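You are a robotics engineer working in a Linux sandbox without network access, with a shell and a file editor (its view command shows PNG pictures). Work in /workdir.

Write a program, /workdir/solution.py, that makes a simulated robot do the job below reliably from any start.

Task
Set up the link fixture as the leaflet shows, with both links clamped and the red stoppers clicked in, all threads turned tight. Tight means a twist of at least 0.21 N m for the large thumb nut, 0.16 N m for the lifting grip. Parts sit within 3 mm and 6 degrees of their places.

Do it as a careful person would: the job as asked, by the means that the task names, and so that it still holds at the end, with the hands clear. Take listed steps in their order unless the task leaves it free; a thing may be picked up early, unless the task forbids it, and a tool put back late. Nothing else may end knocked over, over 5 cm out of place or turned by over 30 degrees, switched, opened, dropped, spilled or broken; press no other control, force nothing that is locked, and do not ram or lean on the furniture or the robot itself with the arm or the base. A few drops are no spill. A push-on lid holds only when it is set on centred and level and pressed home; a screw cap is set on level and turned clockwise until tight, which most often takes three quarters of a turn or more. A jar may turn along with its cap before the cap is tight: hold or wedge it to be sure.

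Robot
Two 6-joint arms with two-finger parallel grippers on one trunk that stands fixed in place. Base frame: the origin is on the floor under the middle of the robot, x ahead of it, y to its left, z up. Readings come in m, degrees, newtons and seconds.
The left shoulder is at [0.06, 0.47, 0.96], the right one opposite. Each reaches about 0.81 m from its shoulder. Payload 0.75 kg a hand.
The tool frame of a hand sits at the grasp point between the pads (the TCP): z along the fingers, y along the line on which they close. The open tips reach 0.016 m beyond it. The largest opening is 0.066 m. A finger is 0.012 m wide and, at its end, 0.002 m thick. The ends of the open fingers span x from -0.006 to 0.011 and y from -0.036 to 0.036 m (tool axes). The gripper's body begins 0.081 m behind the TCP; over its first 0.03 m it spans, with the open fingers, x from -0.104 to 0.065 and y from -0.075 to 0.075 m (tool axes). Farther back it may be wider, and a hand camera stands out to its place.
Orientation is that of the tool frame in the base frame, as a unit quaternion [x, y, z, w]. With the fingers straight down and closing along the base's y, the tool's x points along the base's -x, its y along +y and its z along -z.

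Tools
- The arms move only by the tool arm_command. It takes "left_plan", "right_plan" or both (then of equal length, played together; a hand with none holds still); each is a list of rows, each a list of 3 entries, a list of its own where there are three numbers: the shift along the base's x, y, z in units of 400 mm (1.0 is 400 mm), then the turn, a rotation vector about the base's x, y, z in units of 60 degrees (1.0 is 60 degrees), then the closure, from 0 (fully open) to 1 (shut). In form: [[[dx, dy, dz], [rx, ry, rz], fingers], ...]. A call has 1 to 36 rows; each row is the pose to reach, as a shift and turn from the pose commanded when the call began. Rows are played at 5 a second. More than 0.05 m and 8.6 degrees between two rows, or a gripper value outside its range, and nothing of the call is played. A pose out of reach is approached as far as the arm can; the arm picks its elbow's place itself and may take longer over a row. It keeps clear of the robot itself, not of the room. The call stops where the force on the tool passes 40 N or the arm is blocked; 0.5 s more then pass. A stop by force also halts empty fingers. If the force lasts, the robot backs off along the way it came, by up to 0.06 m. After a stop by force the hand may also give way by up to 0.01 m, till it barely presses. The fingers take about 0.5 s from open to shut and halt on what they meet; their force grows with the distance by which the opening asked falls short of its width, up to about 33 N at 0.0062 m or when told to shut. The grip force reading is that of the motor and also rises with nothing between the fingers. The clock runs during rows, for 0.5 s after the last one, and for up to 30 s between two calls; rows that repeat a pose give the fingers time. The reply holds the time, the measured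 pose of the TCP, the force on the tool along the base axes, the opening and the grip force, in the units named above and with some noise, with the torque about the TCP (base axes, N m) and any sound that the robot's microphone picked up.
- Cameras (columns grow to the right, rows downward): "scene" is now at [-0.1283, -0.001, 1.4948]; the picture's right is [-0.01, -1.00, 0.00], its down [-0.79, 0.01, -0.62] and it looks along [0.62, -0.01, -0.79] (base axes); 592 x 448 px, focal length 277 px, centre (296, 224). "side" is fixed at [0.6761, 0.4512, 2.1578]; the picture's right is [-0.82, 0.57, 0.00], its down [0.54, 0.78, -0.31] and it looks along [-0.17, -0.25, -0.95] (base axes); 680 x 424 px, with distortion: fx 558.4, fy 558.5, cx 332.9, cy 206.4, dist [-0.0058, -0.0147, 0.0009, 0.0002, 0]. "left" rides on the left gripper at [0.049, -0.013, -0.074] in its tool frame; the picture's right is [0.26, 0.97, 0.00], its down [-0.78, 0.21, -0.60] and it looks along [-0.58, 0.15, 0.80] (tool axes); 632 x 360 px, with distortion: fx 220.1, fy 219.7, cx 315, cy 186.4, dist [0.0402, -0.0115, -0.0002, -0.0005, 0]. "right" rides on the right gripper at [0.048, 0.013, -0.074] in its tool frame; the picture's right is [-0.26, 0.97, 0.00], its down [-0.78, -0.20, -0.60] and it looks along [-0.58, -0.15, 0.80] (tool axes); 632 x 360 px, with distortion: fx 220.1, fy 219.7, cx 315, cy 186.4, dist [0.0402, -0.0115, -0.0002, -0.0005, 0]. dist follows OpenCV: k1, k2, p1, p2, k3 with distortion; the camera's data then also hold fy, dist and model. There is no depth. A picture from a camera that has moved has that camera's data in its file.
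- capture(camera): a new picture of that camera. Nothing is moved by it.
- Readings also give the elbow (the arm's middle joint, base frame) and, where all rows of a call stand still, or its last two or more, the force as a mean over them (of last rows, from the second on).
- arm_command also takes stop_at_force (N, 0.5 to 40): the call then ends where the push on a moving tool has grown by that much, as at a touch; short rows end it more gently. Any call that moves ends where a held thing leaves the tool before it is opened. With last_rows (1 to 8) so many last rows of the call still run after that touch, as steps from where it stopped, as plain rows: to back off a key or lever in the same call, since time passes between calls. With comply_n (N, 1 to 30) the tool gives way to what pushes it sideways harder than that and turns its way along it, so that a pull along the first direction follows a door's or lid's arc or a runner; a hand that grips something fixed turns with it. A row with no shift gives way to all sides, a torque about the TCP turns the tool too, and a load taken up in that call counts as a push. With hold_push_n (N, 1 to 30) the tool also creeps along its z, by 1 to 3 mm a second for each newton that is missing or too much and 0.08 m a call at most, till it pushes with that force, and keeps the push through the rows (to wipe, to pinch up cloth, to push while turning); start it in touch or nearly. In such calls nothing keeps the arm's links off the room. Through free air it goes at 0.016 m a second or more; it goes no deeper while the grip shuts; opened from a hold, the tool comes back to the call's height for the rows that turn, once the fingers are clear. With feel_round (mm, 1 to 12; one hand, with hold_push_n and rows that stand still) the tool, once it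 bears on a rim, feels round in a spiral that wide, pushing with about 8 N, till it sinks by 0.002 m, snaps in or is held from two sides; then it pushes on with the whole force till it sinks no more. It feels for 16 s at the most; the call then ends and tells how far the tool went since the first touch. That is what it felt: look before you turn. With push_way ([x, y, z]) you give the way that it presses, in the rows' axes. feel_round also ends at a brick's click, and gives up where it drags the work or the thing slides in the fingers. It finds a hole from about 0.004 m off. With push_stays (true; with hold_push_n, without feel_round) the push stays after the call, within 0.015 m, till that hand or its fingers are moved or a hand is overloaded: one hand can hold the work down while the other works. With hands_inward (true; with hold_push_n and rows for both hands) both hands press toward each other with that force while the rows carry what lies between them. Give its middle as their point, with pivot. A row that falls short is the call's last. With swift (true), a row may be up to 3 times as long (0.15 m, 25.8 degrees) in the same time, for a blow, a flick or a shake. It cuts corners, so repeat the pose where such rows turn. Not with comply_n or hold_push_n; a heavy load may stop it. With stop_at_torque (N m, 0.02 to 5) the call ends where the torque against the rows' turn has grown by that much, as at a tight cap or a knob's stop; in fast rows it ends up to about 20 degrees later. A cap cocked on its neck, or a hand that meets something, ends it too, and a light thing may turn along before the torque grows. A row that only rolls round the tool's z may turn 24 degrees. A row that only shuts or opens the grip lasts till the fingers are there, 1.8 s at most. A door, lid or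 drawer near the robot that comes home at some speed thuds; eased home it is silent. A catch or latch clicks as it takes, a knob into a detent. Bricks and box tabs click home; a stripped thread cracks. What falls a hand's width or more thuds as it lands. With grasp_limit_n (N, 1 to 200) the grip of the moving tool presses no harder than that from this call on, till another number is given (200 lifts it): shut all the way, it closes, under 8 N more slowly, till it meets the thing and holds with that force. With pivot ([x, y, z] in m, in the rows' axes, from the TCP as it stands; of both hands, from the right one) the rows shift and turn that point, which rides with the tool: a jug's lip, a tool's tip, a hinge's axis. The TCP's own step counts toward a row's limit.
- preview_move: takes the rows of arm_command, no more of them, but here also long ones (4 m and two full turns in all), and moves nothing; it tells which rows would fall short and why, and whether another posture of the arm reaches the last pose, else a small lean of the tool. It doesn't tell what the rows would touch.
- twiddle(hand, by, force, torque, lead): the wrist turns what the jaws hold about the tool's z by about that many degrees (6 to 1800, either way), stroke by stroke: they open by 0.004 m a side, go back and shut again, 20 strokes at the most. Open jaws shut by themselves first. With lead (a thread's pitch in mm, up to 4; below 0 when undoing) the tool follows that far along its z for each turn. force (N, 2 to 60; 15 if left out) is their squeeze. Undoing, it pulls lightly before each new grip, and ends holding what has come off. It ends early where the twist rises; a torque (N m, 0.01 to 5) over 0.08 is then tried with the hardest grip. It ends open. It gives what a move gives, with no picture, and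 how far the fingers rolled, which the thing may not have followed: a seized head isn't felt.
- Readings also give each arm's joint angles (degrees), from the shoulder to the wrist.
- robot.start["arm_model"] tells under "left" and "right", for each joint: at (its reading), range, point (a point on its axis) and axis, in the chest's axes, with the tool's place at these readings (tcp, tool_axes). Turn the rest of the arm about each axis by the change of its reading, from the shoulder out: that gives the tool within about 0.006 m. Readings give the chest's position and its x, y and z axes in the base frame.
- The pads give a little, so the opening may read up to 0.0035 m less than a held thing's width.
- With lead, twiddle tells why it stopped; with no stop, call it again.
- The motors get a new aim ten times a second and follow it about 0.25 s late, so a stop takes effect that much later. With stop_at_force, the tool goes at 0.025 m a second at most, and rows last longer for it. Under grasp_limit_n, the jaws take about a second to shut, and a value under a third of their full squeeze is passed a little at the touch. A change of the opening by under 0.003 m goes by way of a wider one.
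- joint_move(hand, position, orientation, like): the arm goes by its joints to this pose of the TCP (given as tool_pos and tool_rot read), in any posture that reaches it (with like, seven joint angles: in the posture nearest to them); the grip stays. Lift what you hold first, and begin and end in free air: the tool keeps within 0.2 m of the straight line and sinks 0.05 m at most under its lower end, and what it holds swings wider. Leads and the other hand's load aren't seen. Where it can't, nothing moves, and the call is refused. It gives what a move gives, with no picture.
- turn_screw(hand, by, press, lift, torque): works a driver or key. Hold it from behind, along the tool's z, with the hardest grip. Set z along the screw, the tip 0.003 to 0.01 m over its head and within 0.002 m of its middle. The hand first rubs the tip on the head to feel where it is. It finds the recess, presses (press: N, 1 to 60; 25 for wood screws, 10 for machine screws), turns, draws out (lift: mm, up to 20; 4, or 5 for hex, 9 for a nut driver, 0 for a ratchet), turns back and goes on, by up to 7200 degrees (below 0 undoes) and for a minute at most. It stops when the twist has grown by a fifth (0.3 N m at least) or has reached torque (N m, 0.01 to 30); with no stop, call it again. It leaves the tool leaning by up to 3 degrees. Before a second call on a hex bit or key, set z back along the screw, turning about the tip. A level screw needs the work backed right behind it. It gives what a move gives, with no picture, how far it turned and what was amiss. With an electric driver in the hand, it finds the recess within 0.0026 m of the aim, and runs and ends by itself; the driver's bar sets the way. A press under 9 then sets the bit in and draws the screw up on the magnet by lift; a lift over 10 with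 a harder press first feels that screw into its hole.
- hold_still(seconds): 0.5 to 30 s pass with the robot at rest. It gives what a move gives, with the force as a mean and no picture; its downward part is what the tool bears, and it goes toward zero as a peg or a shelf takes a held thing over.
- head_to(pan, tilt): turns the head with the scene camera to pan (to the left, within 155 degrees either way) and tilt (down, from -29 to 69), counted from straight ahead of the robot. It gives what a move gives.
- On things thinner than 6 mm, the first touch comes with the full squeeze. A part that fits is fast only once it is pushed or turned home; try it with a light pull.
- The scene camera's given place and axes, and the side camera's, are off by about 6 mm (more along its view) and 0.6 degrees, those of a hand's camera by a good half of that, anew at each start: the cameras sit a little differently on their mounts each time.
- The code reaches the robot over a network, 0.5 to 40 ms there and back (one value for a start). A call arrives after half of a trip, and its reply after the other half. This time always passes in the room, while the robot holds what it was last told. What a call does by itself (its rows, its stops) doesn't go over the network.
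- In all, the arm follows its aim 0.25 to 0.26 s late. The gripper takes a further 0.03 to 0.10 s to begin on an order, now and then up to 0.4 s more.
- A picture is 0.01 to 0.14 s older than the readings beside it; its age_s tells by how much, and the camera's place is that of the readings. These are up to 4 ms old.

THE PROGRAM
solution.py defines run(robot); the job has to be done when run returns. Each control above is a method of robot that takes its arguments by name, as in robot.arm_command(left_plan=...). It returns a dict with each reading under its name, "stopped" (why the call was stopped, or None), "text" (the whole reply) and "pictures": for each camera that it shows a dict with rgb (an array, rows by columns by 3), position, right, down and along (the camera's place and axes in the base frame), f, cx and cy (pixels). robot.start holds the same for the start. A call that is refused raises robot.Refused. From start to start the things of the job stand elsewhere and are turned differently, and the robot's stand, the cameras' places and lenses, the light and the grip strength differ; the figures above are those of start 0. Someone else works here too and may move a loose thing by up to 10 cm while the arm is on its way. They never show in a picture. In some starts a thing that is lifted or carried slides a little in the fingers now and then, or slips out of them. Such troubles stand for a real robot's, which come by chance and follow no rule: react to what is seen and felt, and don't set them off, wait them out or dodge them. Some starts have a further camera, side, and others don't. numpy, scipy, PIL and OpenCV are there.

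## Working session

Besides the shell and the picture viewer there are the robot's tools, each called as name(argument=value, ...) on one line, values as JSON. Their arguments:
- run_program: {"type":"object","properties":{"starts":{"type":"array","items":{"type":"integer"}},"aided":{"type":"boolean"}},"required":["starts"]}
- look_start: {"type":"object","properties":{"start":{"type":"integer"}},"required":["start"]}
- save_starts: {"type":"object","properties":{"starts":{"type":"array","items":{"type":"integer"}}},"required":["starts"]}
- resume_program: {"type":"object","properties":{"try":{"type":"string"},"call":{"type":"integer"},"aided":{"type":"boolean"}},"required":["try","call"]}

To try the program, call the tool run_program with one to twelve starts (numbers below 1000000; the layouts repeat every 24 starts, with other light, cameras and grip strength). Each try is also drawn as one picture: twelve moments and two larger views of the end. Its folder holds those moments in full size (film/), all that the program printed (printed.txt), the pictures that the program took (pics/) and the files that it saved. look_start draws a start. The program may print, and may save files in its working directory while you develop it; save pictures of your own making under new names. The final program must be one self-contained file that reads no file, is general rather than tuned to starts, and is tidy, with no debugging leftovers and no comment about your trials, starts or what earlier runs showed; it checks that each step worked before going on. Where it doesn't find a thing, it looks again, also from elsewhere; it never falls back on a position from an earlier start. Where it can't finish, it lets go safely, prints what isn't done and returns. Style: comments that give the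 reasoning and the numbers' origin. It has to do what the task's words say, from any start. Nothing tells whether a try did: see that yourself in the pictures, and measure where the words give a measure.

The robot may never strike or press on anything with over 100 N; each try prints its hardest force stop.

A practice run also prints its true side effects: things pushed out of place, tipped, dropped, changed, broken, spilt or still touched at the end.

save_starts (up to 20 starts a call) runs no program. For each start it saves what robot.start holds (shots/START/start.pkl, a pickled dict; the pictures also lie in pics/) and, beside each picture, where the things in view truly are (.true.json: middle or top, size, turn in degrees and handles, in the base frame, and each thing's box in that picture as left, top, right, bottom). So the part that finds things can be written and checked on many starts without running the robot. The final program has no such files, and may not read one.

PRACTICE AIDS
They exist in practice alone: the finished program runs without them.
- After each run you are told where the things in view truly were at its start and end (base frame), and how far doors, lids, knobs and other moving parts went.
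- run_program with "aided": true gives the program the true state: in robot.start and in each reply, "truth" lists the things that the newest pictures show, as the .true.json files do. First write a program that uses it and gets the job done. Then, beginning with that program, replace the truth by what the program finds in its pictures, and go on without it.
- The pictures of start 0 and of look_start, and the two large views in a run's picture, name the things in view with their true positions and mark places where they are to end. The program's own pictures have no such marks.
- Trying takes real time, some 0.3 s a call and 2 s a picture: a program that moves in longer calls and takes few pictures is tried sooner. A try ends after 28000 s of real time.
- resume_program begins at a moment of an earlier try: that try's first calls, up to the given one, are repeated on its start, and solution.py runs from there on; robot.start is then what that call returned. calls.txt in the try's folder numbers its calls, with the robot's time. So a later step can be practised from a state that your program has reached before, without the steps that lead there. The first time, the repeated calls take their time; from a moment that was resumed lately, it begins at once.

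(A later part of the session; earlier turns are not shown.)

```bash
cd /workdir && cat src/j_bench.py src/m_job.py
```

```text
# ----------------------------------------------------------------------------
# The bench: what is where, and the looks that keep this up to date.
# ----------------------------------------------------------------------------

# Where each hand looks from, as (heading, radius, height, lean, yaw) from the left shoulder;
# mirrored for the right. Together they show each place on the table from three sides or more.
SURVEY = [(2, 360, -10, -10, 0), (-28, 370, -10, -5, 0), (-56, 420, -10, 0, 0),
          (-58, 540, -10, 5, 20), (-42, 560, -10, 10, 0), (-22, 530, -10, 5, 0),
          (0, 510, -10, 0, 0), (2, 470, -10, 0, -70), (-14, 540, -10, 0, -105),
          (-38, 540, -20, 0, -105), (-60, 560, -10, 10, 70), (-25, 450, -10, 5, 75)]
PARKED = (0, 320, 30, 0, 0)
TABLE_BOUNDS = (220, -620), (880, 760)  # what the hands can reach and see of it
NEARBY = 150.0  # a moved part is within 100 mm of where it was


def post(arm, heading, radius, height, lean, yaw):
    return (arm.base @ turn(z=heading * arm.outward) @ shift(radius, 0, height)
            @ turn(z=yaw * arm.outward) @ turn(y=180 - lean))


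def largest_patch(mask):
    count, labels = cv2.connectedComponents(np.uint8(mask))
    return labels == 1 + np.argmax(np.bincount(labels.ravel(), minlength=max(count, 2))[1:])


def square(side):
    return np.ones((round(side / CELL) // 2 * 2 + 1,) * 2)


class Bench:
    def __init__(self, robot):
        self.robot = robot
        self.sounds = []  # what was heard during the present step
        self.arms = [Arm(robot, side, self.sounds) for side in ("left", "right")]
        self.things, self.refuted = [], []
        self.plate, self.plate_lost = None, False
        self.table_edge = None
        self.working = None  # the arm that is out over the table
        self.hold = None

    @property
    def loose(self):
        return [thing for thing in self.things if thing.kind in PARTS and not thing.seat]

    @property
    def missing(self):
        kinds = [thing.kind for thing in self.things]
        return [kind for kind in PARTS for _ in range(kind.count - kinds.count(kind))]

    def part_in(self, seat):
        return next((thing for thing in self.things if thing.seat is seat), None)

    def others(self, thing):
        return [other for other in self.things if other is not thing]

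    def blockers(self, thing):
        return [(other.shape, other.pose) for other in self.others(thing)]

    def engage(self, arm):
        """Only one arm is out over the table at a time; the other waits before its shoulder."""
        if self.working not in (None, arm):
            self.working.travel(post(self.working, *PARKED))
        self.working = arm

    def look_from(self, arm, poses):
        self.engage(arm)
        views = []
        for pose in poses:
            arm.travel(arm.aloft(pose), gap=WIDEST)
            views.append(arm.look())
        return views

    def find_plate(self):
        self.engage(None)
        for pan, tilt in ((0, 50), (15, 42), (-15, 42)):
            self.robot.head_to(pan=pan, tilt=tilt)
            pose = spot_plate(View(self.robot.capture(camera="scene")["pictures"]["scene"]))
            if pose is not None:
                return pose
        raise Trouble("the fixture plate wasn't seen")

    def survey(self):
        """Calibrate both arms on the plate, and find all that is on the table."""
        for arm in self.arms:
            arm.sync()
            arm.travel(post(arm, *PARKED), gap=WIDEST)
        self.plate = Thing(FIXTURE, self.find_plate())
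        views = []
        for arm in self.arms:
            # Low, leaning looks at the plate add the postures in which the work is done.
            over = raised(self.plate.pose @ shift(-40, 70 * arm.outward), 95)
            heading = bearing((over - arm.base)[:2, 3])
            close = [over @ turn(z=heading + yaw) @ turn(y=180 - lean)
                     for yaw, lean in ((35, 30), (0, 12), (-35, 30))]
            own = self.look_from(arm, [post(arm, *place) for place in SURVEY] + close)
            arm.find_mount(own[:3])
            arm.table_tones = table_tones(own[:len(SURVEY)])
            if calibrate_on_plate(arm, own, self.plate.pose) < 3:
                raise Trouble(f"the {arm.side} hand's camera didn't make out the plate")
            views += own
        self.inspect_strangers(self.chart(views))

    def chart(self, views):
        """Make out the table, the leaflet and all loose things from the survey's views."""
        votes = Votes(views, *TABLE_BOUNDS, TABLE)
        green = votes.shares[0, ..., GREEN] > 0.5
        self.table_edge = cv2.convexHull(np.float32(votes.places[largest_patch(green)]))
        on_table = self.on_table(votes.places, 10)
        behind = votes.places[..., 0] > self.plate.middle[0] + PLATE_SIZE[0] / 2 + 35
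        bulky = cv2.morphologyEx(np.uint8(on_table & behind & ~green), cv2.MORPH_OPEN, square(40))
        self.things = [self.plate]
        if bulky.any():
            # The leaflet is 250 mm high and leans back by more than 50 mm.
            foot = cv2.boxPoints(cv2.minAreaRect(np.float32(votes.places[largest_patch(bulky)])))
            self.fence("leaflet", (-1, 0), [(x + lean, y, TABLE + z) for x, y in foot
                                            for lean, z in ((0, 0), (50, 260))])
        # A wall may stand a hand's breadth beside the table.
        self.fence("wall", (0, -1),
                   box(1200, 200, 0, 1500) + (600, self.table_edge[..., 1].max() + 120, 0))
        wanted = [kind for kind in PARTS for _ in range(kind.count) if kind is not WASHER]
        for thing in find_things(views, [(votes, on_table & (bulky == 0), GREEN)],
                                 [RACK, FULL_STAND, *wanted], self.things, enough=0.75):
            if thing.kind is FULL_STAND:
                self.things += [Thing(WASHER, thing.pose @ peg) for peg in STAND_PEGS]
                thing = Thing(STAND, thing.pose)
            self.things.append(thing)
        return votes

    def look_round(self, place):
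        """Close views of a place from three sides."""
        arm = min(self.arms, key=lambda arm: np.linalg.norm(place - arm.base[:2, 3]))
        poses = []
        for yaw in bearing(place - arm.base[:2, 3]) + np.array([-55, 0, 55]):
            choices = np.array([shift(*place, TABLE) @ turn(z=yaw) @ turn(y=-lean - 15)
                                @ shift(z=135) @ turn(y=195) for lean in (15, 0, 30, -15)])
            poses.append(choices[np.argmax(np.isfinite(strain(arm, choices)))])
        return self.look_from(arm, poses)

    def hiding_places(self):
        """Parts as they would be in or over the empty seats, or on the stand."""
        return [Thing(seat.kind, raised(self.plate.pose @ seat.pose, height))
                for seat in SEATS if not self.part_in(seat)
                for height in np.arange(0, seat.entry + 2, 3)] + [
                Thing(WASHER, thing.pose @ peg)
                for thing in self.things if thing.kind is STAND for peg in STAND_PEGS]

    def inspect(self, place, doubtful=()):
        """Bring the chart up to date round a place: things may have been moved or toppled."""
        views = self.look_round(place)

        def near(things):
            return [thing for thing in things if np.linalg.norm(thing.middle[:2] - place) < NEARBY]

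        self.things = [thing for thing in self.things if thing not in doubtful]
        for thing in near(self.loose):
            showing = best_views(views, thing, self.blockers(thing))
            if len(showing) > 1 and fit_resting(thing, showing, self.blockers(thing)).match < 0.25:
                say("gone", thing.kind.name, thing.middle)  #DBG
                self.things.remove(thing)
        table = Votes(views, place - NEARBY, place + NEARBY, TABLE)
        floors = [(table, self.on_table(table.places, 6), GREEN)]
        if WASHER in self.missing:  # its stand may have been moved with it
            others = [thing for thing in self.things if thing.kind is not STAND]
            for stand in find_things(views, floors, [STAND], others):
                say("NOTE stand", stand.middle, stand.merit)  #DBG
                self.things = others + [stand]
        for thing in self.things:
            if thing.kind in (FIXTURE, RACK, STAND) or (thing.seat and thing.kind in OBLONG):
                top = apply(thing.pose, thing.shape.pieces[0])[:, 2].max()
                floors.append((Votes(views, place - NEARBY, place + NEARBY, top),
                               thing.gaps(table.places, top - 1) < 0, thing.kind.colour))
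        guesses = [Thing(thing.kind, thing.pose) for thing in doubtful] + self.hiding_places()
        for kind in OBLONG:
            if kind in self.missing:
                guesses += find_perched(kind, views, *floors[0][:2], self.things)
        say("inspect", place, [kind.name for kind in self.missing]); before = len(self.things)  #DBG
        self.things += find_things(views, floors, self.missing, self.things, near(guesses),
                                   self.refuted)
        for thing in self.things[before:]: snap("found", views[-1], [(thing, thing.pose)], thing.kind.name, thing.middle, angle_between(thing.pose[:3, 2], UP), bearing(thing.pose[:3, 0]), thing.merit)  #DBG
        for thing, seat in product(self.loose, SEATS):
            if seat.holds(thing, self.plate.pose):
                thing.seat = seat

    def inspect_strangers(self, votes):
        """While a part is missing, look closely at the patches that no known thing explains."""
        strange = votes.shares[1][..., [GREEN, BLUE]].sum(-1) < 0.5
        for thing in self.things:
            for height in (2, 10, 20, 40):
                strange &= thing.gaps(votes.places, TABLE + height) > 8
        strange &= self.on_table(votes.places, 4)
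        for _ in range(6):
            if self.missing and strange.any():
                patch = largest_patch(strange)
                self.inspect(np.median(votes.places[patch], axis=0))
                strange &= ~patch

    def search(self):
        """Look for the missing parts all over the table, then on the plate and the rack."""
        views = [view for arm in self.arms
                 for view in self.look_from(arm, [post(arm, *place) for place in SURVEY])]
        votes = Votes(views, *TABLE_BOUNDS, TABLE)
        for thing in find_things(views, [(votes, self.on_table(votes.places, 6), GREEN)],
                                 self.missing, self.things, refuted=self.refuted, enough=0.75):
            self.inspect(thing.middle[:2])
        self.inspect_strangers(votes)
        for thing in self.things[:]:
            if self.missing and thing.kind in (FIXTURE, RACK):
                self.inspect(thing.middle[:2])

    def confirm(self, thing, views):
        """Update a resting thing's pose from new views, the last of which must show it there."""
        blockers = self.blockers(thing)
        fit = fit_nearby(thing, views, blockers)
        last = fit_resting(Thing(thing.kind, fit.pose), views[-1:], blockers)
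        snap("refit", views[-1], [(thing, fit.pose)], fit.match, last.match, (fit.pose - thing.pose)[:3, 3])  #DBG
        if min(fit.match, last.match) < 0.27:
            self.refuted.append(Thing(thing.kind, thing.pose))
            raise Trouble(f"the {thing.kind.name} isn't where it should be")
        thing.pose = fit.pose

    def plate_in(self, view):
        """The plate's pose as this view shows it: what is left of the arm's errors cancels."""
        frame, blockers = shift(*view.tool[:3, 3]), self.blockers(self.plate)
        fit = Fit(PLATE, [view], self.plate.pose, frame, (1, 1, 0.7, 0.15, 0.15, 0.2), blockers)
        if fit.match < 0.7 or np.linalg.norm(fit.step[:2]) > 1.5:
            # The plate is loose: some 10 N from the side move it. But its long edges match
            # anywhere along themselves, so a farther move needs a clearly better match.
            moved = [Fit(PLATE, [view], self.plate.pose, frame, (8, 8, 0.7, 0.15, 0.15, 3),
                         blockers, shift(*offset) @ self.plate.pose, (8, 6, 4, 3, 2, 1.4, 1, 0.8))
                     for offset in product((0, -7, 7), repeat=2)]
            fit = max(fit, *moved, key=lambda fit: fit.match - 0.012 * np.linalg.norm(fit.step[:2]))
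            if fit.match > 0.4 and np.linalg.norm(fit.step[:2]) > 1.5:
                say("NOTE plate", fit.match, fit.step[[0, 1, 5]])  #DBG
                self.move_plate(shift(*fit.pose[:2, 3], PLATE_TOP)
                                @ turn(z=bearing(fit.pose[:3, 0])))
        snap("plate", view, [(self.plate, fit.pose)] + ([(self.hold.thing, self.hold.thing.pose)] if self.hold else []), fit.match, fit.step[:3])  #DBG
        self.plate_lost = fit.match < 0.3
        if self.plate_lost:
            raise Trouble("the plate isn't where it should be")
        return fit.pose

    def move_plate(self, pose):
        change = pose @ inverse(self.plate.pose)
        for thing in self.things:
            if thing.seat or thing is self.plate:
                thing.pose = change @ thing.pose

    def fence(self, name, away, corners):
        self.things.append(Thing(Kind(name, 1, Shape([corners], spacing=100), PALE, 1), np.eye(4)))
        for arm in self.arms:
            arm.fences.append((self.things[-1], away))

    def on_table(self, places, margin):
        sides = ConvexHull(self.table_edge[:, 0]).equations
        return np.max(places @ sides[:, :2].T + sides[:, 2], axis=-1) < -margin

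    def free_spots(self, thing, count=6, apart=80):
        """Some roomy places on the table where a part can wait, those between the arms first."""
        places = np.mgrid[300:680:10.0, -480:560:10.0].reshape(2, -1).T
        places = places[self.on_table(places, thing.shape.radius + 20)]
        room = np.min([other.gaps(places, z)
                       for other in self.others(thing) for z in (TABLE + 6, TABLE + 18)], axis=0)
        farthest = np.max([np.linalg.norm(places - arm.base[:2, 3], axis=1) for arm in self.arms],
                          axis=0)
        room -= thing.shape.radius
        liking = np.where(room > 8, np.minimum(room, 45) - 0.15 * farthest, -np.inf)
        spots = []
        while len(spots) < count and liking.max(initial=-np.inf) > -np.inf:
            spots.append(places[liking.argmax()])
            liking[np.linalg.norm(places - spots[-1], axis=1) < apart] = -np.inf
        return spots

    def plan(self, thing, goal, obstacles, tows=3):
        """The cost and the handlings of a part's way to the goal; a hard way is sought longer."""
        hardship = pick_cost(self.arms, thing, obstacles)
        tow = (tows and hardship > (3 if thing.kind in HEAVY else 20)
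               and plan_tow(self.arms, thing, obstacles, self.on_table))
        if tow:
            cost, chain = self.plan(Thing(thing.kind, tow[1].pose), goal, obstacles, tows - 1)
            if chain:
                return cost + 2 * GRASP_COST, tow + chain
        if hardship == np.inf:
            return np.inf, None
        goals, spots = [goal], self.free_spots(thing)
        if thing.upset:
            # It is first laid flat on a free spot: from its edge by a tilt that is 10 degrees
            # past its balance, from its back by way of standing on its end.
            tilt = np.array((54, 0) if lying(thing.pose) else (0, 90))
            goals = resting_poses(thing.kind, [thing.kind.tilted(*t) for t in (tilt, -tilt)], spots)
        cost, chain = plan_way(self.arms, thing, goals, spots, obstacles)
        if cost < 9:
            return cost, chain
        return plan_way(self.arms, thing, goals, spots + self.free_spots(thing, 24, 35), obstacles)

    def moves_aside(self, thing):
        """The places to which a part can be moved, each with the first grasp of its way."""
        for spot in self.free_spots(thing, 12):
            goals = resting_poses(thing.kind, [thing.rest], [spot])
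            _, chain = plan_way(self.arms, thing, goals, [], self.others(thing))
            if chain:
                yield Thing(thing.kind, chain[-1].pose), (thing, *chain[:2], False)

    def first_step(self, parts, goal):
        """The next part to take so that one of these gets to the goal, or None.

        With it come its pick, its put, and whether that is the goal.
        """
        _, chain, part = min(((*self.plan(part, goal, self.others(part)), part) for part in parts),
                             key=lambda plan: plan[0])
        say("==", part.kind.name, _, [(h.grasp.arm.side, float(h.grasp.lean) if h.grasp.width else "tow") for h in (chain or [])[::2]], part.middle)  #DBG
        if chain:
            return part, *chain[:2], len(chain) == 2 and not part.upset
        # Another loose part may stand in the way; then that is moved first.
        nearest = sorted(self.loose, key=lambda other: np.linalg.norm(other.middle - part.middle))
        for other in nearest[1:6]:
            rest = [thing for thing in self.others(part) if thing is not other]
            for moved, step in self.moves_aside(other) if self.plan(part, goal, rest)[1] else ():
                if self.plan(part, goal, [*rest, moved])[1]:
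                    say("NOTE aside", other.kind.name, other.middle, moved.middle)  #DBG
                    return step
        return None

    def hemmed_in(self, seat):
        """The parts behind a seat that would be hard to take once it is filled."""
        mounted = Thing(seat.kind, self.plate.pose @ seat.pose)
        for part in self.loose:
            x, y, _ = apply(inverse(self.plate.pose), part.middle)
            if x > 0 and abs(y) < PLATE_SIZE[1] / 2 + 20:
                now, later = (pick_cost(self.arms, part, self.others(part) + more)
                              for more in ([], [mounted]))
                if later > min(now + 1.5, 20):
                    yield part

    def next_grasp(self, seat):
        """The part to take next for a seat, its pick and its put, and whether that is the seat."""
        for part in self.loose:  # a fit may have sunk it into the table, out of the fingers' reach
            part.pose = raised(part.pose, max(0, TABLE - part.bottom))
        for part in self.hemmed_in(seat):
            for spot in self.free_spots(part, 1):
                step = self.first_step([part], shift(*spot, TABLE) @ part.kind.rests[0])
                say("NOTE early", bool(step))  #DBG
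                if step:
                    return *step[:3], False
        parts = [part for part in self.loose if part.kind is seat.kind]
        # One that has fallen on the plate goes first, since it may lie in the way.
        parts = [part for part in parts if self.plate.gaps(part.middle[:2], PLATE_TOP) < 1] or parts
        step = parts and self.first_step(parts, raised(self.plate.pose @ seat.pose, seat.let_go))
        if not step:
            raise Trouble(f"no {seat.kind.name} was {'within reach' if parts else 'found'}")
        return step


# ----------------------------------------------------------------------------
# The job.
# ----------------------------------------------------------------------------

def free_hand(bench):
    """After a trouble: put down what is still held, open the fingers and lift the hand."""
    for attempt in range(5):
        arm, hold = bench.working, bench.hold
        try:
            if hold and arm.gap > 2 and attempt < 3:
                # Where the way was blocked, the load may be too much for the arm this far out.
                arm.move(arm.drawn_in(raised(arm.pose, 10), 40 * attempt))
                hold.put_aside()
            elif hold and arm.gap > 2:
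                hold.set_down_here()
            arm.load, bench.hold = np.zeros((0, 3)), None
            gap = min(arm.gap + OPEN_BY[1], WIDEST) if arm.closure == 1 else None
            arm.travel(arm.aloft(raised(arm.pose, 10)), gap=gap)
            return arm.sync()
        except Trouble:
            say("NOTE free_hand again")  #DBG
            continue
    raise Trouble(f"the {arm.side} hand didn't come free")


def handle(bench, thing, pick, put, seat):
    """One grasp: into the seat if one is given, else to a place on the way."""
    if not pick.grasp.width:
        return tow(bench, thing, pick.grasp, put.pose)
    hold = pick_up(bench, thing, pick, put.pose)
    if seat:
        return mount(hold, seat)
    if not Thing(thing.kind, put.pose).steady:
        return hold.lay_flat(put.pose)
    hold.set_down(put.pose)
    bench.confirm(thing, [hold.arm.look()])


def recover(bench, thing):
    """Free the hand, and find out where the part is now."""
    arm = bench.working
    hand, fallen = arm.pose[:2, 3], bench.hold and arm.gap < 2
    arm.shunned.append(arm.pose)
    free_hand(bench)
    places = [thing.middle[:2]]
    if fallen:  # somewhere on its way; the hand has gone on by up to 120 mm since
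        way = hand - places[0]
        places.insert(0, hand - unit(way) * min(np.linalg.norm(way), 70))
    if bench.plate_lost:
        bench.move_plate(bench.find_plate())
    known = bench.others(thing)
    bench.inspect(places[0], [thing])
    if thing.kind in bench.missing and np.linalg.norm(places[-1] - places[0]) > 50:
        bench.inspect(places[-1])
    if thing.kind in bench.missing:
        bench.search()
    for part in bench.loose:  # from aside it is hard to tell how a part lies
        if part not in known and np.linalg.norm(part.middle[:2] - places[0]) > 60:
            bench.inspect(part.middle[:2], [part])


def fill(bench, seat):
    """Get a part into this seat, one grasp at a time; each is planned from what is then known."""
    reason = "the part didn't get there"
    bench.sounds.clear()
    for arm in bench.arms:
        arm.shunned = []
    for _ in range(12):
        if seat.kind in bench.missing and not any(part.kind is seat.kind for part in bench.loose):
            bench.search()
        checkpoint(bench)  #DBG
        thing = bench.part_in(seat)
        if not thing:
            thing, pick, put, last = bench.next_grasp(seat)
        try:
            if not thing.seat:
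                handle(bench, thing, pick, put, last and seat)
            if thing.seat:
                return fasten(bench, thing)
        except Trouble as trouble:
            say("TROUBLE", str(trouble)[:75])  #DBG
            reason = str(trouble)
            recover(bench, thing)
    raise Trouble(reason)


def run(robot):
    bench, to_do = Bench(robot), list(SEATS)
    try:
        bench.survey()
        while to_do:
            fill(bench, to_do[0])
            to_do.pop(0)
        print("The fixture is set up.")
    except (Trouble, robot.Refused) as trouble:
        print(f"Stopped, because {trouble}. Not done:", *(seat.name for seat in to_do), sep="\n  ")
    try:
        if bench.working:
            free_hand(bench)
            bench.engage(None)
    except (Trouble, robot.Refused) as trouble:
        print(f"A hand isn't clear of the table: {trouble}")
```

```bash
cd /workdir && cat src/f_arm.py src/e_kin.py
```

```text
# ----------------------------------------------------------------------------
# One arm: its reading errors, its friction, its camera and its moves.
# ----------------------------------------------------------------------------

REACH = 597.0  # shoulder to wrist; 9 mm short of a straight elbow, where control is lost
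SHOULDER_END = 69.95  # its range ends at 70 degrees
HOVER = 35.0  # how much of the way to and from a grasp is all but plumb
CRUISE = PLATE_TOP + 78  # the lowest point of hand and load in transit: 18 mm over the studs


class Trouble(Exception):
    """A step didn't work out."""


def read_pose(reading, side):
    pose = shift(*np.array(reading[side + "_tool_pos"]) * 1000)
    pose[:3, :3] = Rotation.from_quat(reading[side + "_tool_rot"]).as_matrix()
    return pose


def sag(joints):
    """How far each joint rests from its command: after the shoulder sank, and after it rose.

    Measured over the workspace; it grows with the levers of upper arm, forearm and hand.
    """
    frames = link_frames(joints)
    upper, fore, hand = (frames[k][:3, 2] @ frames[0][:3, 0] for k in (1, 2, 6))
    return np.array([[0, 0.87 * upper - 0.27, 0, 0, 0.25, 0],
                     [0, 1.37 * upper + 1.73 * fore + 0.35 * hand, 0.5 * fore, 0, -0.2, 0]])


class Arm:
    """Poses given to and taken from an arm are true ones, as far as it is calibrated."""

    # How large the unknown errors may be: six joint zeros, the flex of shoulder and elbow,
    # the shoulder's pose and the fingers' pose on the wrist.
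    ERROR_SIZES = np.array([1, 0.7, 0.7, 3, 3, 3, 0.5, 0.5,
                            8, 8, 5, 0.2, 0.2, 0.5, 1, 1, 1.5, 0.4, 0.4, 0.4])
    GIVE = np.array([0.35, 0.19, 0.18, 1.2, 0.35, 1.2])  # degrees per N m, from pressing a table

    def __init__(self, robot, side, sounds):
        self.robot, self.side, self.sounds = robot, side, sounds
        self.outward = 1 if side == "left" else -1
        self.base = shift(60, 470 * self.outward, 960)
        self.errors = np.zeros(len(self.ERROR_SIZES))
        self.sightings = []
        self.load = np.zeros((0, 3))  # the corners of what it holds, in the tool frame
        self.fences = []  # the things too tall to pass over, each with the way away from it
        self.shunned = []  # the poses in which the present step has gone wrong
        self.closure = 0.0
        self.command = self.aim = self.trim = None
        self.take(robot.start)
        camera = View(robot.start["pictures"][side]).pose
        self.mount = self.read_mount = inverse(read_pose(robot.start, side)) @ camera

    def take(self, reading):
        self.joints = joints_for(inverse(self.base) @ read_pose(reading, self.side))
        self.gap = reading[self.side + "_finger_gap"] * 1000
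        self.force = np.array(reading[self.side + "_force"])  #DBG
        self.twist = reading[self.side + "_torque"][2]  # against a clockwise turn
        self.sounds.append(str(reading.get("heard") or ""))

    @property
    def pose(self):
        return self.true_pose(self.joints)

    @staticmethod
    def bend(joints, errors):
        flex = np.zeros(np.shape(joints))
        flex[..., 1] = errors[6] * np.sin(np.radians(joints[..., 1] + ELBOW_KINK))
        flex[..., 2] = errors[7] * np.sin(np.radians(joints[..., [1, 2, 4]].sum(-1)))
        return errors[:6] + flex

    def true_pose(self, joints, errors=None):
        errors = self.errors if errors is None else errors
        return (self.base @ motion(errors[8:14]) @ pose_of(joints + self.bend(joints, errors))
                @ motion(errors[14:]))

    def joints_to(self, poses):
        bent = joints_for(inverse(self.base @ motion(self.errors[8:14])) @ poses
                          @ inverse(motion(self.errors[14:])))
        return bent - self.bend(bent - self.errors[:6], self.errors)

    def calibrate(self):
        """Fit the errors to the sightings: read joints, each with the pose seen from the plate."""
        joints, seen = (np.array(column) for column in zip(*self.sightings))

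        def misfit(errors):
            poses = self.true_pose(joints, errors)
            turns = Rotation.from_matrix(seen[:, :3, :3] @ poses[:, :3, :3].transpose(0, 2, 1))
            # A plate fit is good to about 0.4 mm and 0.1 degrees; a wrong one counts less.
            misses = np.c_[(seen - poses)[:, :3, 3] / 0.4, turns.as_rotvec(degrees=True) / 0.1]
            damping = (1 + np.mean(misses ** 2, axis=1, keepdims=True) / 4) ** 0.35
            return np.r_[(misses / damping).ravel(), errors / self.ERROR_SIZES]

        self.errors = least_squares(misfit, self.errors, x_scale=self.ERROR_SIZES, max_nfev=30).x

    def view_of(self, picture):
        view = View(picture)
        view.arm, view.fingers = self, finger_bulk(self.gap)
        view.joints = joints_for(inverse(self.base) @ view.pose @ inverse(self.read_mount))
        self.aim_view(view)
        return view

    def aim_view(self, view):
        view.tool = self.true_pose(view.joints)
        view.pose = view.tool @ self.mount
        view.blockers = [(view.fingers, view.tool)]

    def look(self):
        return self.view_of(self.robot.capture(camera=self.side)["pictures"][self.side])

    def find_mount(self, views):
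        """The camera sits some millimetres off its given place: the open fingers tell where."""
        for view in views:
            view.pose, view.blockers = self.read_mount, []
        fits = [Fit(finger_outline(self.gap), views, np.eye(4), shift(*self.read_mount[:3, 3]),
                    (4, 4, 4, 0.3, 0.1, 0.3), start=shift(*start),
                    reaches=(12, 8, 6, 4, 3, 2, 1, 1))
                for start in ((0, 0, -4), (0, 3, 0), (0, -3, 0), (0, 0, 5))]
        self.mount = inverse(max(fits, key=lambda fit: fit.seen).pose) @ self.read_mount
        for view in views:
            self.aim_view(view)

    def sync(self):
        """Rows count from a commanded pose that no reading tells; a joint move sets it anew."""
        self.command = self.joints - sag(self.joints).mean(0)
        pose = self.base @ pose_of(self.command)
        self.take(self.robot.joint_move(
            hand=self.side, position=list(pose[:3, 3] / 1000),
            orientation=list(Rotation.from_matrix(pose[:3, :3]).as_quat())))

    def play(self, commands, gap=None, swift=False, **options):
        """Set the fingers' gap, then send these joint commands as rows, in one call or more."""
        if gap is not None and 1 - gap / WIDEST != self.closure:
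            self.closure, commands = 1 - gap / WIDEST, [self.command, *commands]
        longest = np.array([48, 8.3]) * (3 if swift else 1)
        while commands:
            origin, steps = pose_of(self.command), [np.zeros((2, 3))]
            while commands and len(steps) < 32 and np.linalg.norm(steps[-1][1]) < 150:
                self.command, *commands = commands
                self.command[1] = min(self.command[1], SHOULDER_END)
                pose = pose_of(self.command)
                step = np.array([(pose - origin)[:3, 3], rotation_vector(pose @ inverse(origin))])
                count = int(np.max(np.linalg.norm(step - steps[-1], axis=1) / longest)) + 1
                steps.extend(np.linspace(steps[-1], step, count + 1)[1:])
            rows = [[list(move / 400), list(rotation / 60), self.closure]
                    for move, rotation in steps[1:]]
            reply = self.robot.arm_command(**{self.side + "_plan": rows}, swift=swift, **options)
            self.take(reply)
            if reply["stopped"]:
                self.command = self.joints
                raise Trouble(reply["stopped"])
            if "out of reach" in reply["text"]:
                self.sync()
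                raise Trouble("a pose was out of reach")

    def follow(self, poses, push=0.0, sinking=False, **options):
        """Move through these poses to about 2 mm; push (N) bears down by the joints' give."""
        before, commands = self.joints, []
        sunk, risen = sag(before)
        lifted = (before - self.command - sunk)[1] / max((risen - sunk)[1], 0.5)
        for joints in self.joints_to(np.array(poses)):
            # The shoulder's friction takes about 0.3 degrees of travel to change sides.
            lifted = np.clip(lifted - (joints - before)[1] / 0.3, 0, not sinking)
            commands.append(joints - (1 - lifted, lifted) @ sag(joints)
                            + self.GIVE * torques_for(joints, np.array([0, 0, -push, 0, 0, 0])))
            before = joints
        self.aim, self.trim = poses[-1], np.zeros(3)
        self.play(commands + commands[-1:], **options)

    def move(self, goal, gap=None):
        self.follow(line(self.pose, goal, 8), gap=gap)

    def over(self, pose, height):
        """The pose at this height on the way down to a pose.

        The way slants a little toward the shoulder: then the elbow only ever folds, and
        its friction, worth 3 mm, always lies on the same side.
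        """
        slant = 0.1 + (self.base[2, 3] - apply(pose, (0, 0, -HAND))[2]) / REACH
        return raised(self.drawn_in(pose, -max(slant, 0) * min(height, HOVER)), height)

    def descend(self, goal, stride=4.0, free=True):
        """Go on down. If the arm hangs free, what lasts of its last miss is taken off the aim."""
        waist = hinge(2, self.joints[0])[:3, :3]
        if free:
            self.trim -= (0.5, 1, 0.4) * np.clip((self.pose - self.aim)[:3, 3] @ waist, -4, 4)
        trim, trimmed = self.trim, shift(*waist @ self.trim)
        self.follow(line(trimmed @ self.aim, trimmed @ goal, stride), sinking=True)
        self.aim, self.trim = goal, trim
        say("miss", (self.pose - goal)[:3, 3] @ waist, trim, self.force[2])  #DBG

    def wiggle(self):
        """Lean on the command to all sides, inward first: the soft joints make that 1 to 3 N."""
        centre, waist = pose_of(self.command), hinge(2, self.command[0])
        leans = [(-2, 0), (-3, 0), (-3, 0), (-2, 3), (-2, 3), (-2, -3), (-2, -3),
                 (1.5, 0), (1.5, 0), (0, 0)]
        self.play([joints_for(shift(*apply(waist, (*lean, 0))) @ centre) for lean in leans])

    def come_again(self, pose, height):
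        """Rise straight up, and come down anew to this height over a pose."""
        way = self.way_down(pose, height)
        self.follow(line(self.pose, raised(self.pose, (way[0] - self.pose)[2, 3]), 8) + way)

    def relax(self):
        """Take the push off the command, so that the arm stays put when the fingers open."""
        self.play([self.joints - (0.75, 0.25) @ sag(self.joints)])

    def drawn_in(self, pose, by):
        return shift(*by * unit((self.base - pose)[:2, 3])) @ pose

    def reach_to(self, poses):
        bend = np.radians(self.joints_to(poses)[..., 2] - ELBOW_KINK)
        return np.sqrt(UPPER_ARM ** 2 + FOREARM ** 2 + 2 * UPPER_ARM * FOREARM * np.cos(bend))

    def aloft(self, pose):
        """The pose lifted over all on the table, off the fences, in reach and with a bent wrist."""
        points = np.vstack([hand_points(WIDEST), self.load])
        for _ in range(50):
            pose = raised(pose, max(0, CRUISE - apply(pose, points)[:, 2].min()))
            waist, _, _, forearm, wrist, _ = self.joints_to(pose)
            ways = [away for fence, away in self.fences if fence.distance(apply(pose, points)) < 12]
            if ways:
                pose = shift(*4 * unit(ways[0])) @ pose
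            elif self.reach_to(pose) > REACH:
                pose = self.drawn_in(pose, 4)
            elif wrist < 12 or abs(forearm) > 120:
                pose = about(apply(pose, (0, 0, -HAND)), turn(*3 * turn(z=waist)[:3, 1])) @ pose
            else:
                break
        return pose

    def way_down(self, pose, height):
        top = self.over(pose, max(HOVER, height + 18))
        return [top, *line(top, self.over(pose, height), 8)]

    def travel(self, *ending, gap=None):
        """Up, across by the joints, which keeps them in their ranges, and down to these poses."""
        start, end = self.aloft(self.pose), self.aloft(ending[0])
        first, last = self.joints_to(np.array([start, end]))
        count = int(np.max(np.abs(last - first) / (4, 4, 7, 7, 7, 7))) + 1
        across = [self.aloft(pose) for pose in self.true_pose(np.linspace(first, last, count + 1))]
        way = line(self.pose, start, 25) + across + line(end, ending[0], 20) + list(ending)
        self.follow([pose for pose, after in zip(way, way[1:]) if not np.allclose(pose, after)]
                    + way[-1:], gap=gap)

    def set_gap(self, gap):
        self.play([self.command], gap)


# ----------------------------------------------------------------------------
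# Kinematics of one arm, from its shoulder. All of it works on stacks of poses.
# The lengths are those of robot.start["arm_model"].
# ----------------------------------------------------------------------------

UPPER_ARM = np.hypot(300.0, 59.55)
ELBOW_KINK = np.degrees(np.arctan2(59.55, 300.0))
FOREARM = 300.0
HAND = 199.8


def hinge(axis, angles):
    """The poses that turn by these angles about the x (0), y (1) or z (2) axis."""
    angles = np.radians(angles)
    poses = np.tile(np.eye(4), (*np.shape(angles), 1, 1))
    i, j = (axis + 1) % 3, (axis + 2) % 3
    poses[..., i, i] = poses[..., j, j] = np.cos(angles)
    poses[..., j, i], poses[..., i, j] = np.sin(angles), -np.sin(angles)
    return poses


def link_frames(joints):
    """The frames after each of the six joints, then the tool's."""
    q = np.moveaxis(np.asarray(joints, float), -1, 0)
    waist = hinge(2, q[0])
    upper = waist @ hinge(1, q[1] + ELBOW_KINK)
    elbow = upper @ shift(z=UPPER_ARM) @ hinge(1, q[2] - ELBOW_KINK)
    forearm = elbow @ shift(z=FOREARM) @ hinge(2, q[3])
    wrist = forearm @ hinge(1, q[4])
    flange = wrist @ hinge(2, q[5])
    return waist, upper, elbow, forearm, wrist, flange, flange @ shift(z=HAND)


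def pose_of(joints):
    return link_frames(joints)[-1]


def joints_for(poses):
    """The elbow-up joint angles; a pose out of reach gives a straight elbow."""
    x, y, z = np.moveaxis(poses[..., :3, 3] - HAND * poses[..., :3, 2], -1, 0)
    bend = np.arccos(np.clip((x * x + y * y + z * z - UPPER_ARM ** 2 - FOREARM ** 2)
                             / (2 * UPPER_ARM * FOREARM), -1, 1))
    slope = (np.arctan2(np.hypot(x, y), z)
             - np.arctan2(FOREARM * np.sin(bend), UPPER_ARM + FOREARM * np.cos(bend)))
    waist, slope, bend = np.degrees([np.arctan2(y, x), slope, bend])
    rest = hinge(1, -slope - bend) @ hinge(2, -waist) @ poses
    wrist = np.degrees([np.arctan2(rest[..., 1, 2], rest[..., 0, 2]),
                        np.arccos(np.clip(rest[..., 2, 2], -1, 1)),
                        np.arctan2(rest[..., 2, 1], -rest[..., 2, 0])])
    return np.stack([waist, slope - ELBOW_KINK, bend + ELBOW_KINK, *wrist], -1)


def torques_for(joints, wrench):
    """The joint torques (N m) that make this force (N) and torque (N m) at the TCP."""
    *frames, tool = link_frames(joints)
    return np.stack([np.sum(frame[..., :3, axis] * (
        np.cross(tool[..., :3, 3] - frame[..., :3, 3], wrench[:3]) / 1000 + wrench[3:]), -1)
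        for frame, axis in zip(frames, (2, 1, 1, 2, 1, 2))], -1)
```

```bash
cd /workdir && for d in runs/02{5,6,7}_*; do echo $d drops=$(grep -c "TROUBLE.*left the tool" $d/say.txt) $(grep -h -E "Stopped|set up" $d/printed.txt $d/say.txt| head -1 | cut -c1-100) "|" $(grep -E " == " $d/say.txt | tail -1 | cut -c1-120); done; cat dev/exp17.py; cat dev/harness.py | head -80
```

```text
runs/025_start67 drops=12 | 1571 3112s == washer 4.71 [('right', 15.0)] [464.5 -417.3 744.4]
runs/025_start69 drops=13 | 1308 2738s == lifting grip inf [] [510.2 47.0 775.9]
runs/025_start70 drops=6 | 1146 2418s == link inf [] [543.7 183.5 763.8]
runs/025_start71 drops=7 | 928 1886s == lifting grip 2.50 [('left', 15.0)] [360.3 80.8 765.1]
runs/025_start77 drops=11 | 755 1602s == strap inf [] [454.1 -225.9 746.1]
runs/025_start78 drops=10 | 1017 1935s == lifting grip 8.09 [('left', 50.0)] [405.9 47.6 753.7]
runs/025_start80 drops=7 | 700 1473s == strap 7.00 [('left', 30.0)] [438.0 -70.9 746.4]
runs/025_start82 drops=4 | 970 2007s == link 15.53 [('left', 35.0)] [517.8 85.3 780.9]
runs/026_start73 drops=3 | 614 1267s == washer 5.55 [('right', 42.5)] [522.5 -278.9 758.8]
runs/026_start75 drops=4 | 401 792s == strap inf [] [526.5 80.7 774.2]
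runs/026_start83 drops=6 | 548 1103s == washer 4.48 [('left', 15.0)] [349.1 -1.5 742.5]
runs/026_start86 drops=6 | 760 1694s == washer 5.58 [('right', 42.5)] [503.6 -235.4 758.5]
runs/026_start91 drops=4 | 1045 2189s == strap 3.77 [('right', 10.0)] [352.4 -264.2 752.1]
runs/026_start94 drops=3 | 432 810s == strap inf [] [382.0 75.6 791.1]
runs/027_start73 drops=0 | 231 430s == carry 8.14 [('left', np.float64(47.5))]
runs/027_start86 drops=0 | 306 610s == strap 10.60 [('left', -130.0)] [409.1 80.3 746.2]
runs/027_start91 drops=0 | 249 478s == carry 7.84 [('right', np.float64(-40.0))]
runs/027_start94 drops=1 | 231 445s == carry 8.53 [('right', np.float64(-40.0))]
_run=run
def run(robot):
    t0=time.time()
    try: _run(Spy(robot))
    except Exception: say('CRASH',traceback.format_exc()[-600:]); raise
    say('end wall',time.time()-t0)
# ---- development harness
import os, pickle, io, time, base64, traceback
_N=[0]; _T=[0.0]; _OUT={}
def _f(name,mode):
    if name not in _OUT: _OUT[name]=open(name,mode)
    return _OUT[name]
def _fmt(a):
    if isinstance(a,(float,np.floating)): return '%.2f'%a
    if isinstance(a,np.ndarray) or (isinstance(a,(list,tuple)) and a and isinstance(a[0],float)): return '['+' '.join('%.1f'%v if abs(v)>=0.95 else ('%.2f'%v).replace('0.','.') for v in np.ravel(a))+']'
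    return str(a)
def say(*a):
    f=_f('say.txt','w'); f.write('%d %.0fs '%(_N[0],_T[0])+' '.join(map(_fmt,a))+'\n'); f.flush()
def _rec(d):
    f=_f('log.pkl','wb'); pickle.dump(d,f); f.flush()
def snap(tag,view,items,*a):
    say(tag,*a)
    _rec(dict(snap=tag,n=_N[0],side=view.arm.side,pose=view.pose,tool=view.tool,gap=view.arm.gap,items=[(t.kind.name,p) for t,p in items]))
def _named():
    return {**{'k'+k.name:k for k in PARTS+[FIXTURE,RACK,STAND]},**{'h'+k.name:k.shape for k in PARTS+[FIXTURE,RACK,STAND]},**{'s'+s.name:s for s in SEATS}}
def checkpoint(bench):
    ids={id(v):k for k,v in _named().items()}; ids[id(bench.robot)]='robot'
    with open('ck_%d.pkl'%_N[0],'wb') as f:
        p=pickle.Pickler(f); p.persistent_id=lambda o:ids.get(id(o)); p.dump(bench)
def restore(data,robot):
    u=pickle.Unpickler(io.BytesIO(data))
    class U(pickle.Unpickler):
        def persistent_load(s,k): return robot if k=='robot' else _named()[k]
        def find_class(s,m,n): return globals()[n] if m=='soldev' else super().find_class(m,n)
    return U(io.BytesIO(data)).load()
import sys,types
_m=sys.modules['soldev']=types.ModuleType('soldev')
for _c in (Bench,Arm,Thing,Kind,Shape,Hold,Grasp): _c.__module__='soldev'; setattr(_m,_c.__name__,_c)
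class Spy:
    def __init__(s,robot): s._r=robot; s.start=robot.start; s.Refused=robot.Refused; _rec(dict(n=0,name='start',r=s._lean(robot.start)))
    def _lean(s,r): return {**r,'pictures':{c:{k:v for k,v in p.items() if k!='rgb'} for c,p in (r.get('pictures') or {}).items()}}
    def __getattr__(s,name):
        def call(**kw):
            try: r=getattr(s._r,name)(**kw)
            except s.Refused as e: say('REFUSED',name,e); raise
            _N[0]+=1; _T[0]=r.get('time_s',_T[0]); _rec(dict(n=_N[0],name=name,kw=kw,r=s._lean(r)))
            extra=[l for l in r['text'].split('\n') if l and not l.startswith(('left','right','time_s','chest','head'))]
            if name!='capture' and (extra or r.get('stopped')): say('TEXT',r.get('stopped'),extra)
            return r
        return call
def begin(robot):
    robot=Spy(robot); say(os.getcwd())
    if RESUME:
        _N[0]=RESUME[0]; return restore(base64.b64decode(RESUME[1]),robot)
    bench=Bench(robot); bench.hold=None; bench.survey()
    say('survey',len(bench.loose),[len(a.sightings) for a in bench.arms],bench.plate.pose[:3,3]); checkpoint(bench)
    return bench
```

```bash
cd /workdir && cat src/l_mount.py
```

```text
# ----------------------------------------------------------------------------
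# Fitting a held part to its seat, clicking it in, and turning it tight.
# ----------------------------------------------------------------------------

PITCH = 1.25  # of the M8 studs, in mm a turn
TIGHT = {NUT: 0.21, GRIP: 0.16}  # N m, from the task
JOINT_DRAG = 0.1  # N m; the twist that the joints' friction shows in a free stroke
STROKE_STEP = 8  # degrees a row, just under the robot's limit
# Where a part is tried, in mm along and across the pads. Chamfers catch it within 1.5 mm, and
# along the pads, which is along the camera's sight, its place is least certain.
PROBES = [(0, 0), (0, 0), (1.5, 0), (-1.5, 0), (0, 0), (3, 0), (-3, 0), (0, 1.2), (0, -1.2),
          (4.5, 0), (-4.5, 0)]


def insert(hold, seat, place):
    """Lower the part into its hole or onto its pegs; a miss is lifted and aimed anew."""
    bench, arm = hold.bench, hold.arm
    mouth = raised(place, seat.entry)
    # 18 mm leave room for a part that has slid down in the fingers on the way.
    arm.travel(*arm.way_down(hold.tool_for(bench.plate.pose @ mouth), 18))
    for attempt, probe in enumerate(PROBES):
        view = arm.look()
        hold.check(view)
        plate = bench.plate_in(view)
        astray = apply(turn(z=bearing(view.tool[:3, 1]) - 90), (*probe, 0))
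        # Bearing down drags the hand outward, so the aim is short.
        aim = arm.drawn_in(shift(*astray) @ plate @ mouth, 0.8)
        if attempt % 2 or np.linalg.norm(rotation_vector(inverse(aim) @ hold.pose)) < 3.5:
            hold.lower(aim, 6)
            hold.lower(aim, -6.5, stride=3)
            say("probe", hold.height_over(aim))  #DBG
            if -3.5 < hold.height_over(aim) < -0.6:  # caught on a chamfer
                arm.wiggle()
                say("wiggled", hold.height_over(aim))  #DBG
            if hold.height_over(aim) < -seat.bite and sink(hold, seat, plate @ place):
                return
            if hold.height_over(aim) > (-0.6 if hold.slid else 1.5):
                hold.check_resting(arm.look(), aim)
        arm.come_again(hold.tool_for(aim), 14)
    raise Trouble(f"the {seat.name} wouldn't go in")


def sink(hold, seat, home):
    """Lower a part that has entered; tells whether it is deep enough to be let go."""
    arm = hold.arm
    if seat.entry - seat.let_go > 5:
        height = (arm.aim @ hold.inside - home)[2, 3]
        arm.descend(raised(arm.aim, seat.let_go - 3 - height), free=False)
        say("lowered", hold.height_over(home))  #DBG
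        if hold.height_over(home) > seat.let_go + 2:
            arm.wiggle()
            say("wiggled", hold.height_over(home))  #DBG
    # A shank that binds slides home once it is free, whereas pulling it out would drag the plate.
    # The strap meets the post's peg 9 mm over its seat.
    return hold.height_over(home) < (5 if seat.kind is STRAP else seat.entry - seat.bite)


def mount(hold, seat):
    bench, thing = hold.bench, hold.thing
    place = raised(inverse(bench.plate.pose) @ hold.goal, -seat.let_go)
    insert(hold, seat, place)
    hold.release()
    thing.pose, thing.seat = bench.plate.pose @ place, seat
    view = hold.arm.look()
    if seat.kind is WASHER:
        view = uncock(bench, view, thing)
    check_seated(bench, view, thing)


def press(arm, point, push):
    """Bear on a point with the corner of the shut fingertips, and lift off again."""
    tool = shift(*point - apply(arm.pose, FINGER_TIP[0])) @ arm.pose
    arm.follow(arm.way_down(tool, 7), gap=0)
    arm.descend(raised(tool, -1.5))
    arm.follow([arm.pose], push=push, sinking=True)
    say("pressed", (arm.pose - tool)[:3, 3], arm.force)  #DBG
    arm.move(raised(tool, HOVER))
    arm.set_gap(WIDEST / 2)


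def uncock(bench, view, washer):
    """A washer may jam aslant on its stud's tip; a tap on its high side frees it.

    Returns the last view of it.
    """
    for push in (3, 5, 7):
        home = bench.plate_in(view) @ washer.seat.pose
        guesses = [home] + [home @ shift(z=height) @ turn(z=way) @ turn(x=15)
                            for height, way in product((9, 12, 15, 18), range(0, 360, 90))]
        fit = max((Fit(washer.shape, [view], guess, guess, (0.4, 0.4, 2, 8, 8, 1),
                       bench.blockers(washer)) for guess in guesses), key=lambda fit: fit.match)
        snap("cocked", view, [(washer, fit.pose)], fit.match, (fit.pose - home)[:3, 3], fit.pose[:3, 2])  #DBG
        if (fit.pose - home)[2, 3] < 4:
            break
        uphill = unit(fit.pose[2, :2])
        press(view.arm, apply(fit.pose, (*8 * uphill, 5)), push)  # midway across its face
        view = view.arm.look()
    return view


def check_seated(bench, view, thing):
    """See that a part is in its seat; tells where that is, and how high the part is over it."""
    plate = bench.plate_in(view)
    home = plate @ thing.seat.pose
    guesses = [raised(home, height) for height in np.arange(0, thing.seat.entry + 2, 2.5)]
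    if thing.kind in (PIN, POST):  # their pegs would fit the hole too
        guesses += [guess @ about(thing.shape.middle, turn(x=180)) for guess in guesses[1:3]]
    fit = max((Fit(thing.shape, [view], guess, home, (0.4, 0.4, 2, 1, 1, 1), bench.blockers(thing))
               for guess in guesses), key=lambda fit: fit.match + 0.05 * upright(fit.pose))
    snap("seated", view, [(thing, fit.pose)], fit.match, step_of(inverse(home) @ fit.pose))  #DBG
    thing.pose = bench.plate.pose @ inverse(plate) @ fit.pose
    if fit.match < 0.3 or not thing.seat.holds(thing, bench.plate.pose):
        raise Trouble(f"the {thing.seat.name} isn't seated")
    return home, (fit.pose - home)[2, 3]


def sweep(grasp, place, obstacles):
    """The tool's poses, a row apart, along the longest clockwise turn with this grasp."""
    yaws = bearing(place - grasp.arm.base[:3, 3]) + STROKE_STEP * np.arange(9, -10, -1)
    tools = shift(*place) @ hinge(2, yaws) @ grasp.tool
    free = [np.isfinite(cost) and clearance(tool, grasp.width + OPEN_BY[0], obstacles) > 3
            for tool, cost in zip(tools, strain(grasp.arm, tools))]
    return tools[largest_patch([free])[0]]


def best_sweep(bench, thing):
    """The grasp that can turn a seated part farthest, and its poses from the seat's place."""
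    place = (bench.plate.pose @ thing.seat.pose)[:3, 3]
    grasps = [Grasp(arm, thing.kind, raised(thing.kind.grips[0], 6 * (thing.kind is STOPPER)), lean)
              for arm in bench.arms for lean in range(10, 51, 5)]
    grasp, way = max(((grasp, sweep(grasp, place, bench.others(thing))) for grasp in grasps),
                     key=lambda pair: len(pair[1]) * (1 - pair[0].lean / 100))
    if len(way) < 2:
        raise Trouble(f"no hand gets at the {thing.seat.name}")
    return grasp, shift(*-place) @ way


def latched(bench):
    """A stopper snaps as its catch takes, and pops if a side load undoes that again."""
    heard = " ".join(bench.sounds)
    return heard.rfind("snap") > heard.rfind("pop")


def click_in(bench, arm, thing):
    """Press on the stopper's cap till it snaps home."""
    for push in (6, 12, 18):
        check_seated(bench, arm.look(), thing)
        press(arm, np.r_[thing.middle[:2], thing.top], push)
        if latched(bench):
            return
    raise Trouble(f"the {thing.seat.name} didn't click in")


def spin(arm, way, torque):
    """Turn what the fingers hold along this way; tells whether it met this torque."""
    try:
        # The stop counts from the twist that closing the fingers has left in the wrist.
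        arm.follow(way, push=2, stop_at_torque=torque + np.clip(-arm.twist, 0, 0.1))
    except Trouble as trouble:
        if "torque" not in str(trouble):
            raise
        return True
    say("stroke", apply(arm.pose, PAD) - apply(way[0], PAD), arm.force, arm.twist, arm.gap)  #DBG
    return arm.twist > torque + JOINT_DRAG


def tighten(arm, way, torque):
    """Turn on row by row till the twist is well over this torque; tells whether it got over it.

    A stop by torque won't do for this: it acts late, and then turns the part back again.
    Weak pads ratchet over the knurls, so it is the highest twist that counts.
    """
    peak = 0.0
    for pose in way:
        arm.follow([pose])
        say("snug", apply(arm.pose, PAD) - apply(way[0], PAD), arm.force, arm.twist)  #DBG
        peak = max(peak, arm.twist)
        if peak > torque + 2 * JOINT_DRAG:
            break
    return peak > torque + JOINT_DRAG


def screw_down(bench, thing, grasp, way):
    """Turn a threaded part stroke by stroke, swinging the leaning hand round its stud.

    It is done once it has held against more than the torque asked and is seen to be home.
    """
    arm, gap, torque = grasp.arm, grasp.width + OPEN_BY[0], TIGHT[thing.kind]
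    feed = PITCH * STROKE_STEP * (len(way) - 1) / 360
    stiff = tight = False
    # The longer thread takes six turns; the rest is for slip between the pads and the part.
    for count in range(round(11 * PITCH / feed)):
        if count % 4 == 0 or stiff:
            home, height = check_seated(bench, arm.look(), thing)
        if tight and height < 1.5:
            return
        poses = shift(*home[:3, 3]) @ raised(way, max(height, 0))
        if count == 0 or stiff:
            arm.travel(*arm.way_down(poses[0], 8), gap=gap)
        arm.descend(poses[0])
        arm.set_gap(0)
        if abs(arm.gap - grasp.width) > 4:
            raise Trouble(f"the fingers didn't close on the {thing.seat.name}")
        # A hand that has closed low stays low, or it would lift the part off its first thread.
        stroke = raised(poses[1:], min((arm.pose - poses[0])[2, 3], 0))
        if stiff:
            stiff = tight = tighten(arm, stroke, torque)
        else:
            stiff = spin(arm, stroke, torque)
        height -= feed
        if stiff:
            arm.set_gap(gap)
            arm.move(raised(arm.pose, HOVER))
            arm.sync()
        else:
            arm.follow([raised(poses[-1], 14), *raised(poses[::3][::-1], 16),
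                        arm.over(poses[0], 16), arm.over(poses[0], 8)], gap=gap, swift=True)
    raise Trouble(f"the {thing.seat.name} didn't get tight")


def fasten(bench, thing):
    """Click a seated part in or turn it tight, if it needs that."""
    if thing.kind in TIGHT or (thing.kind is STOPPER and not latched(bench)):
        grasp, way = best_sweep(bench, thing)
        arm = grasp.arm
        say("sweep", arm.side, grasp.lean, len(way))  #DBG
        bench.engage(arm)
        arm.travel(raised(shift(*thing.pose[:3, 3]) @ way[len(way) // 2], HOVER), gap=WIDEST)
        if thing.kind is STOPPER:
            click_in(bench, arm, thing)
        else:
            screw_down(bench, thing, grasp, way)
```

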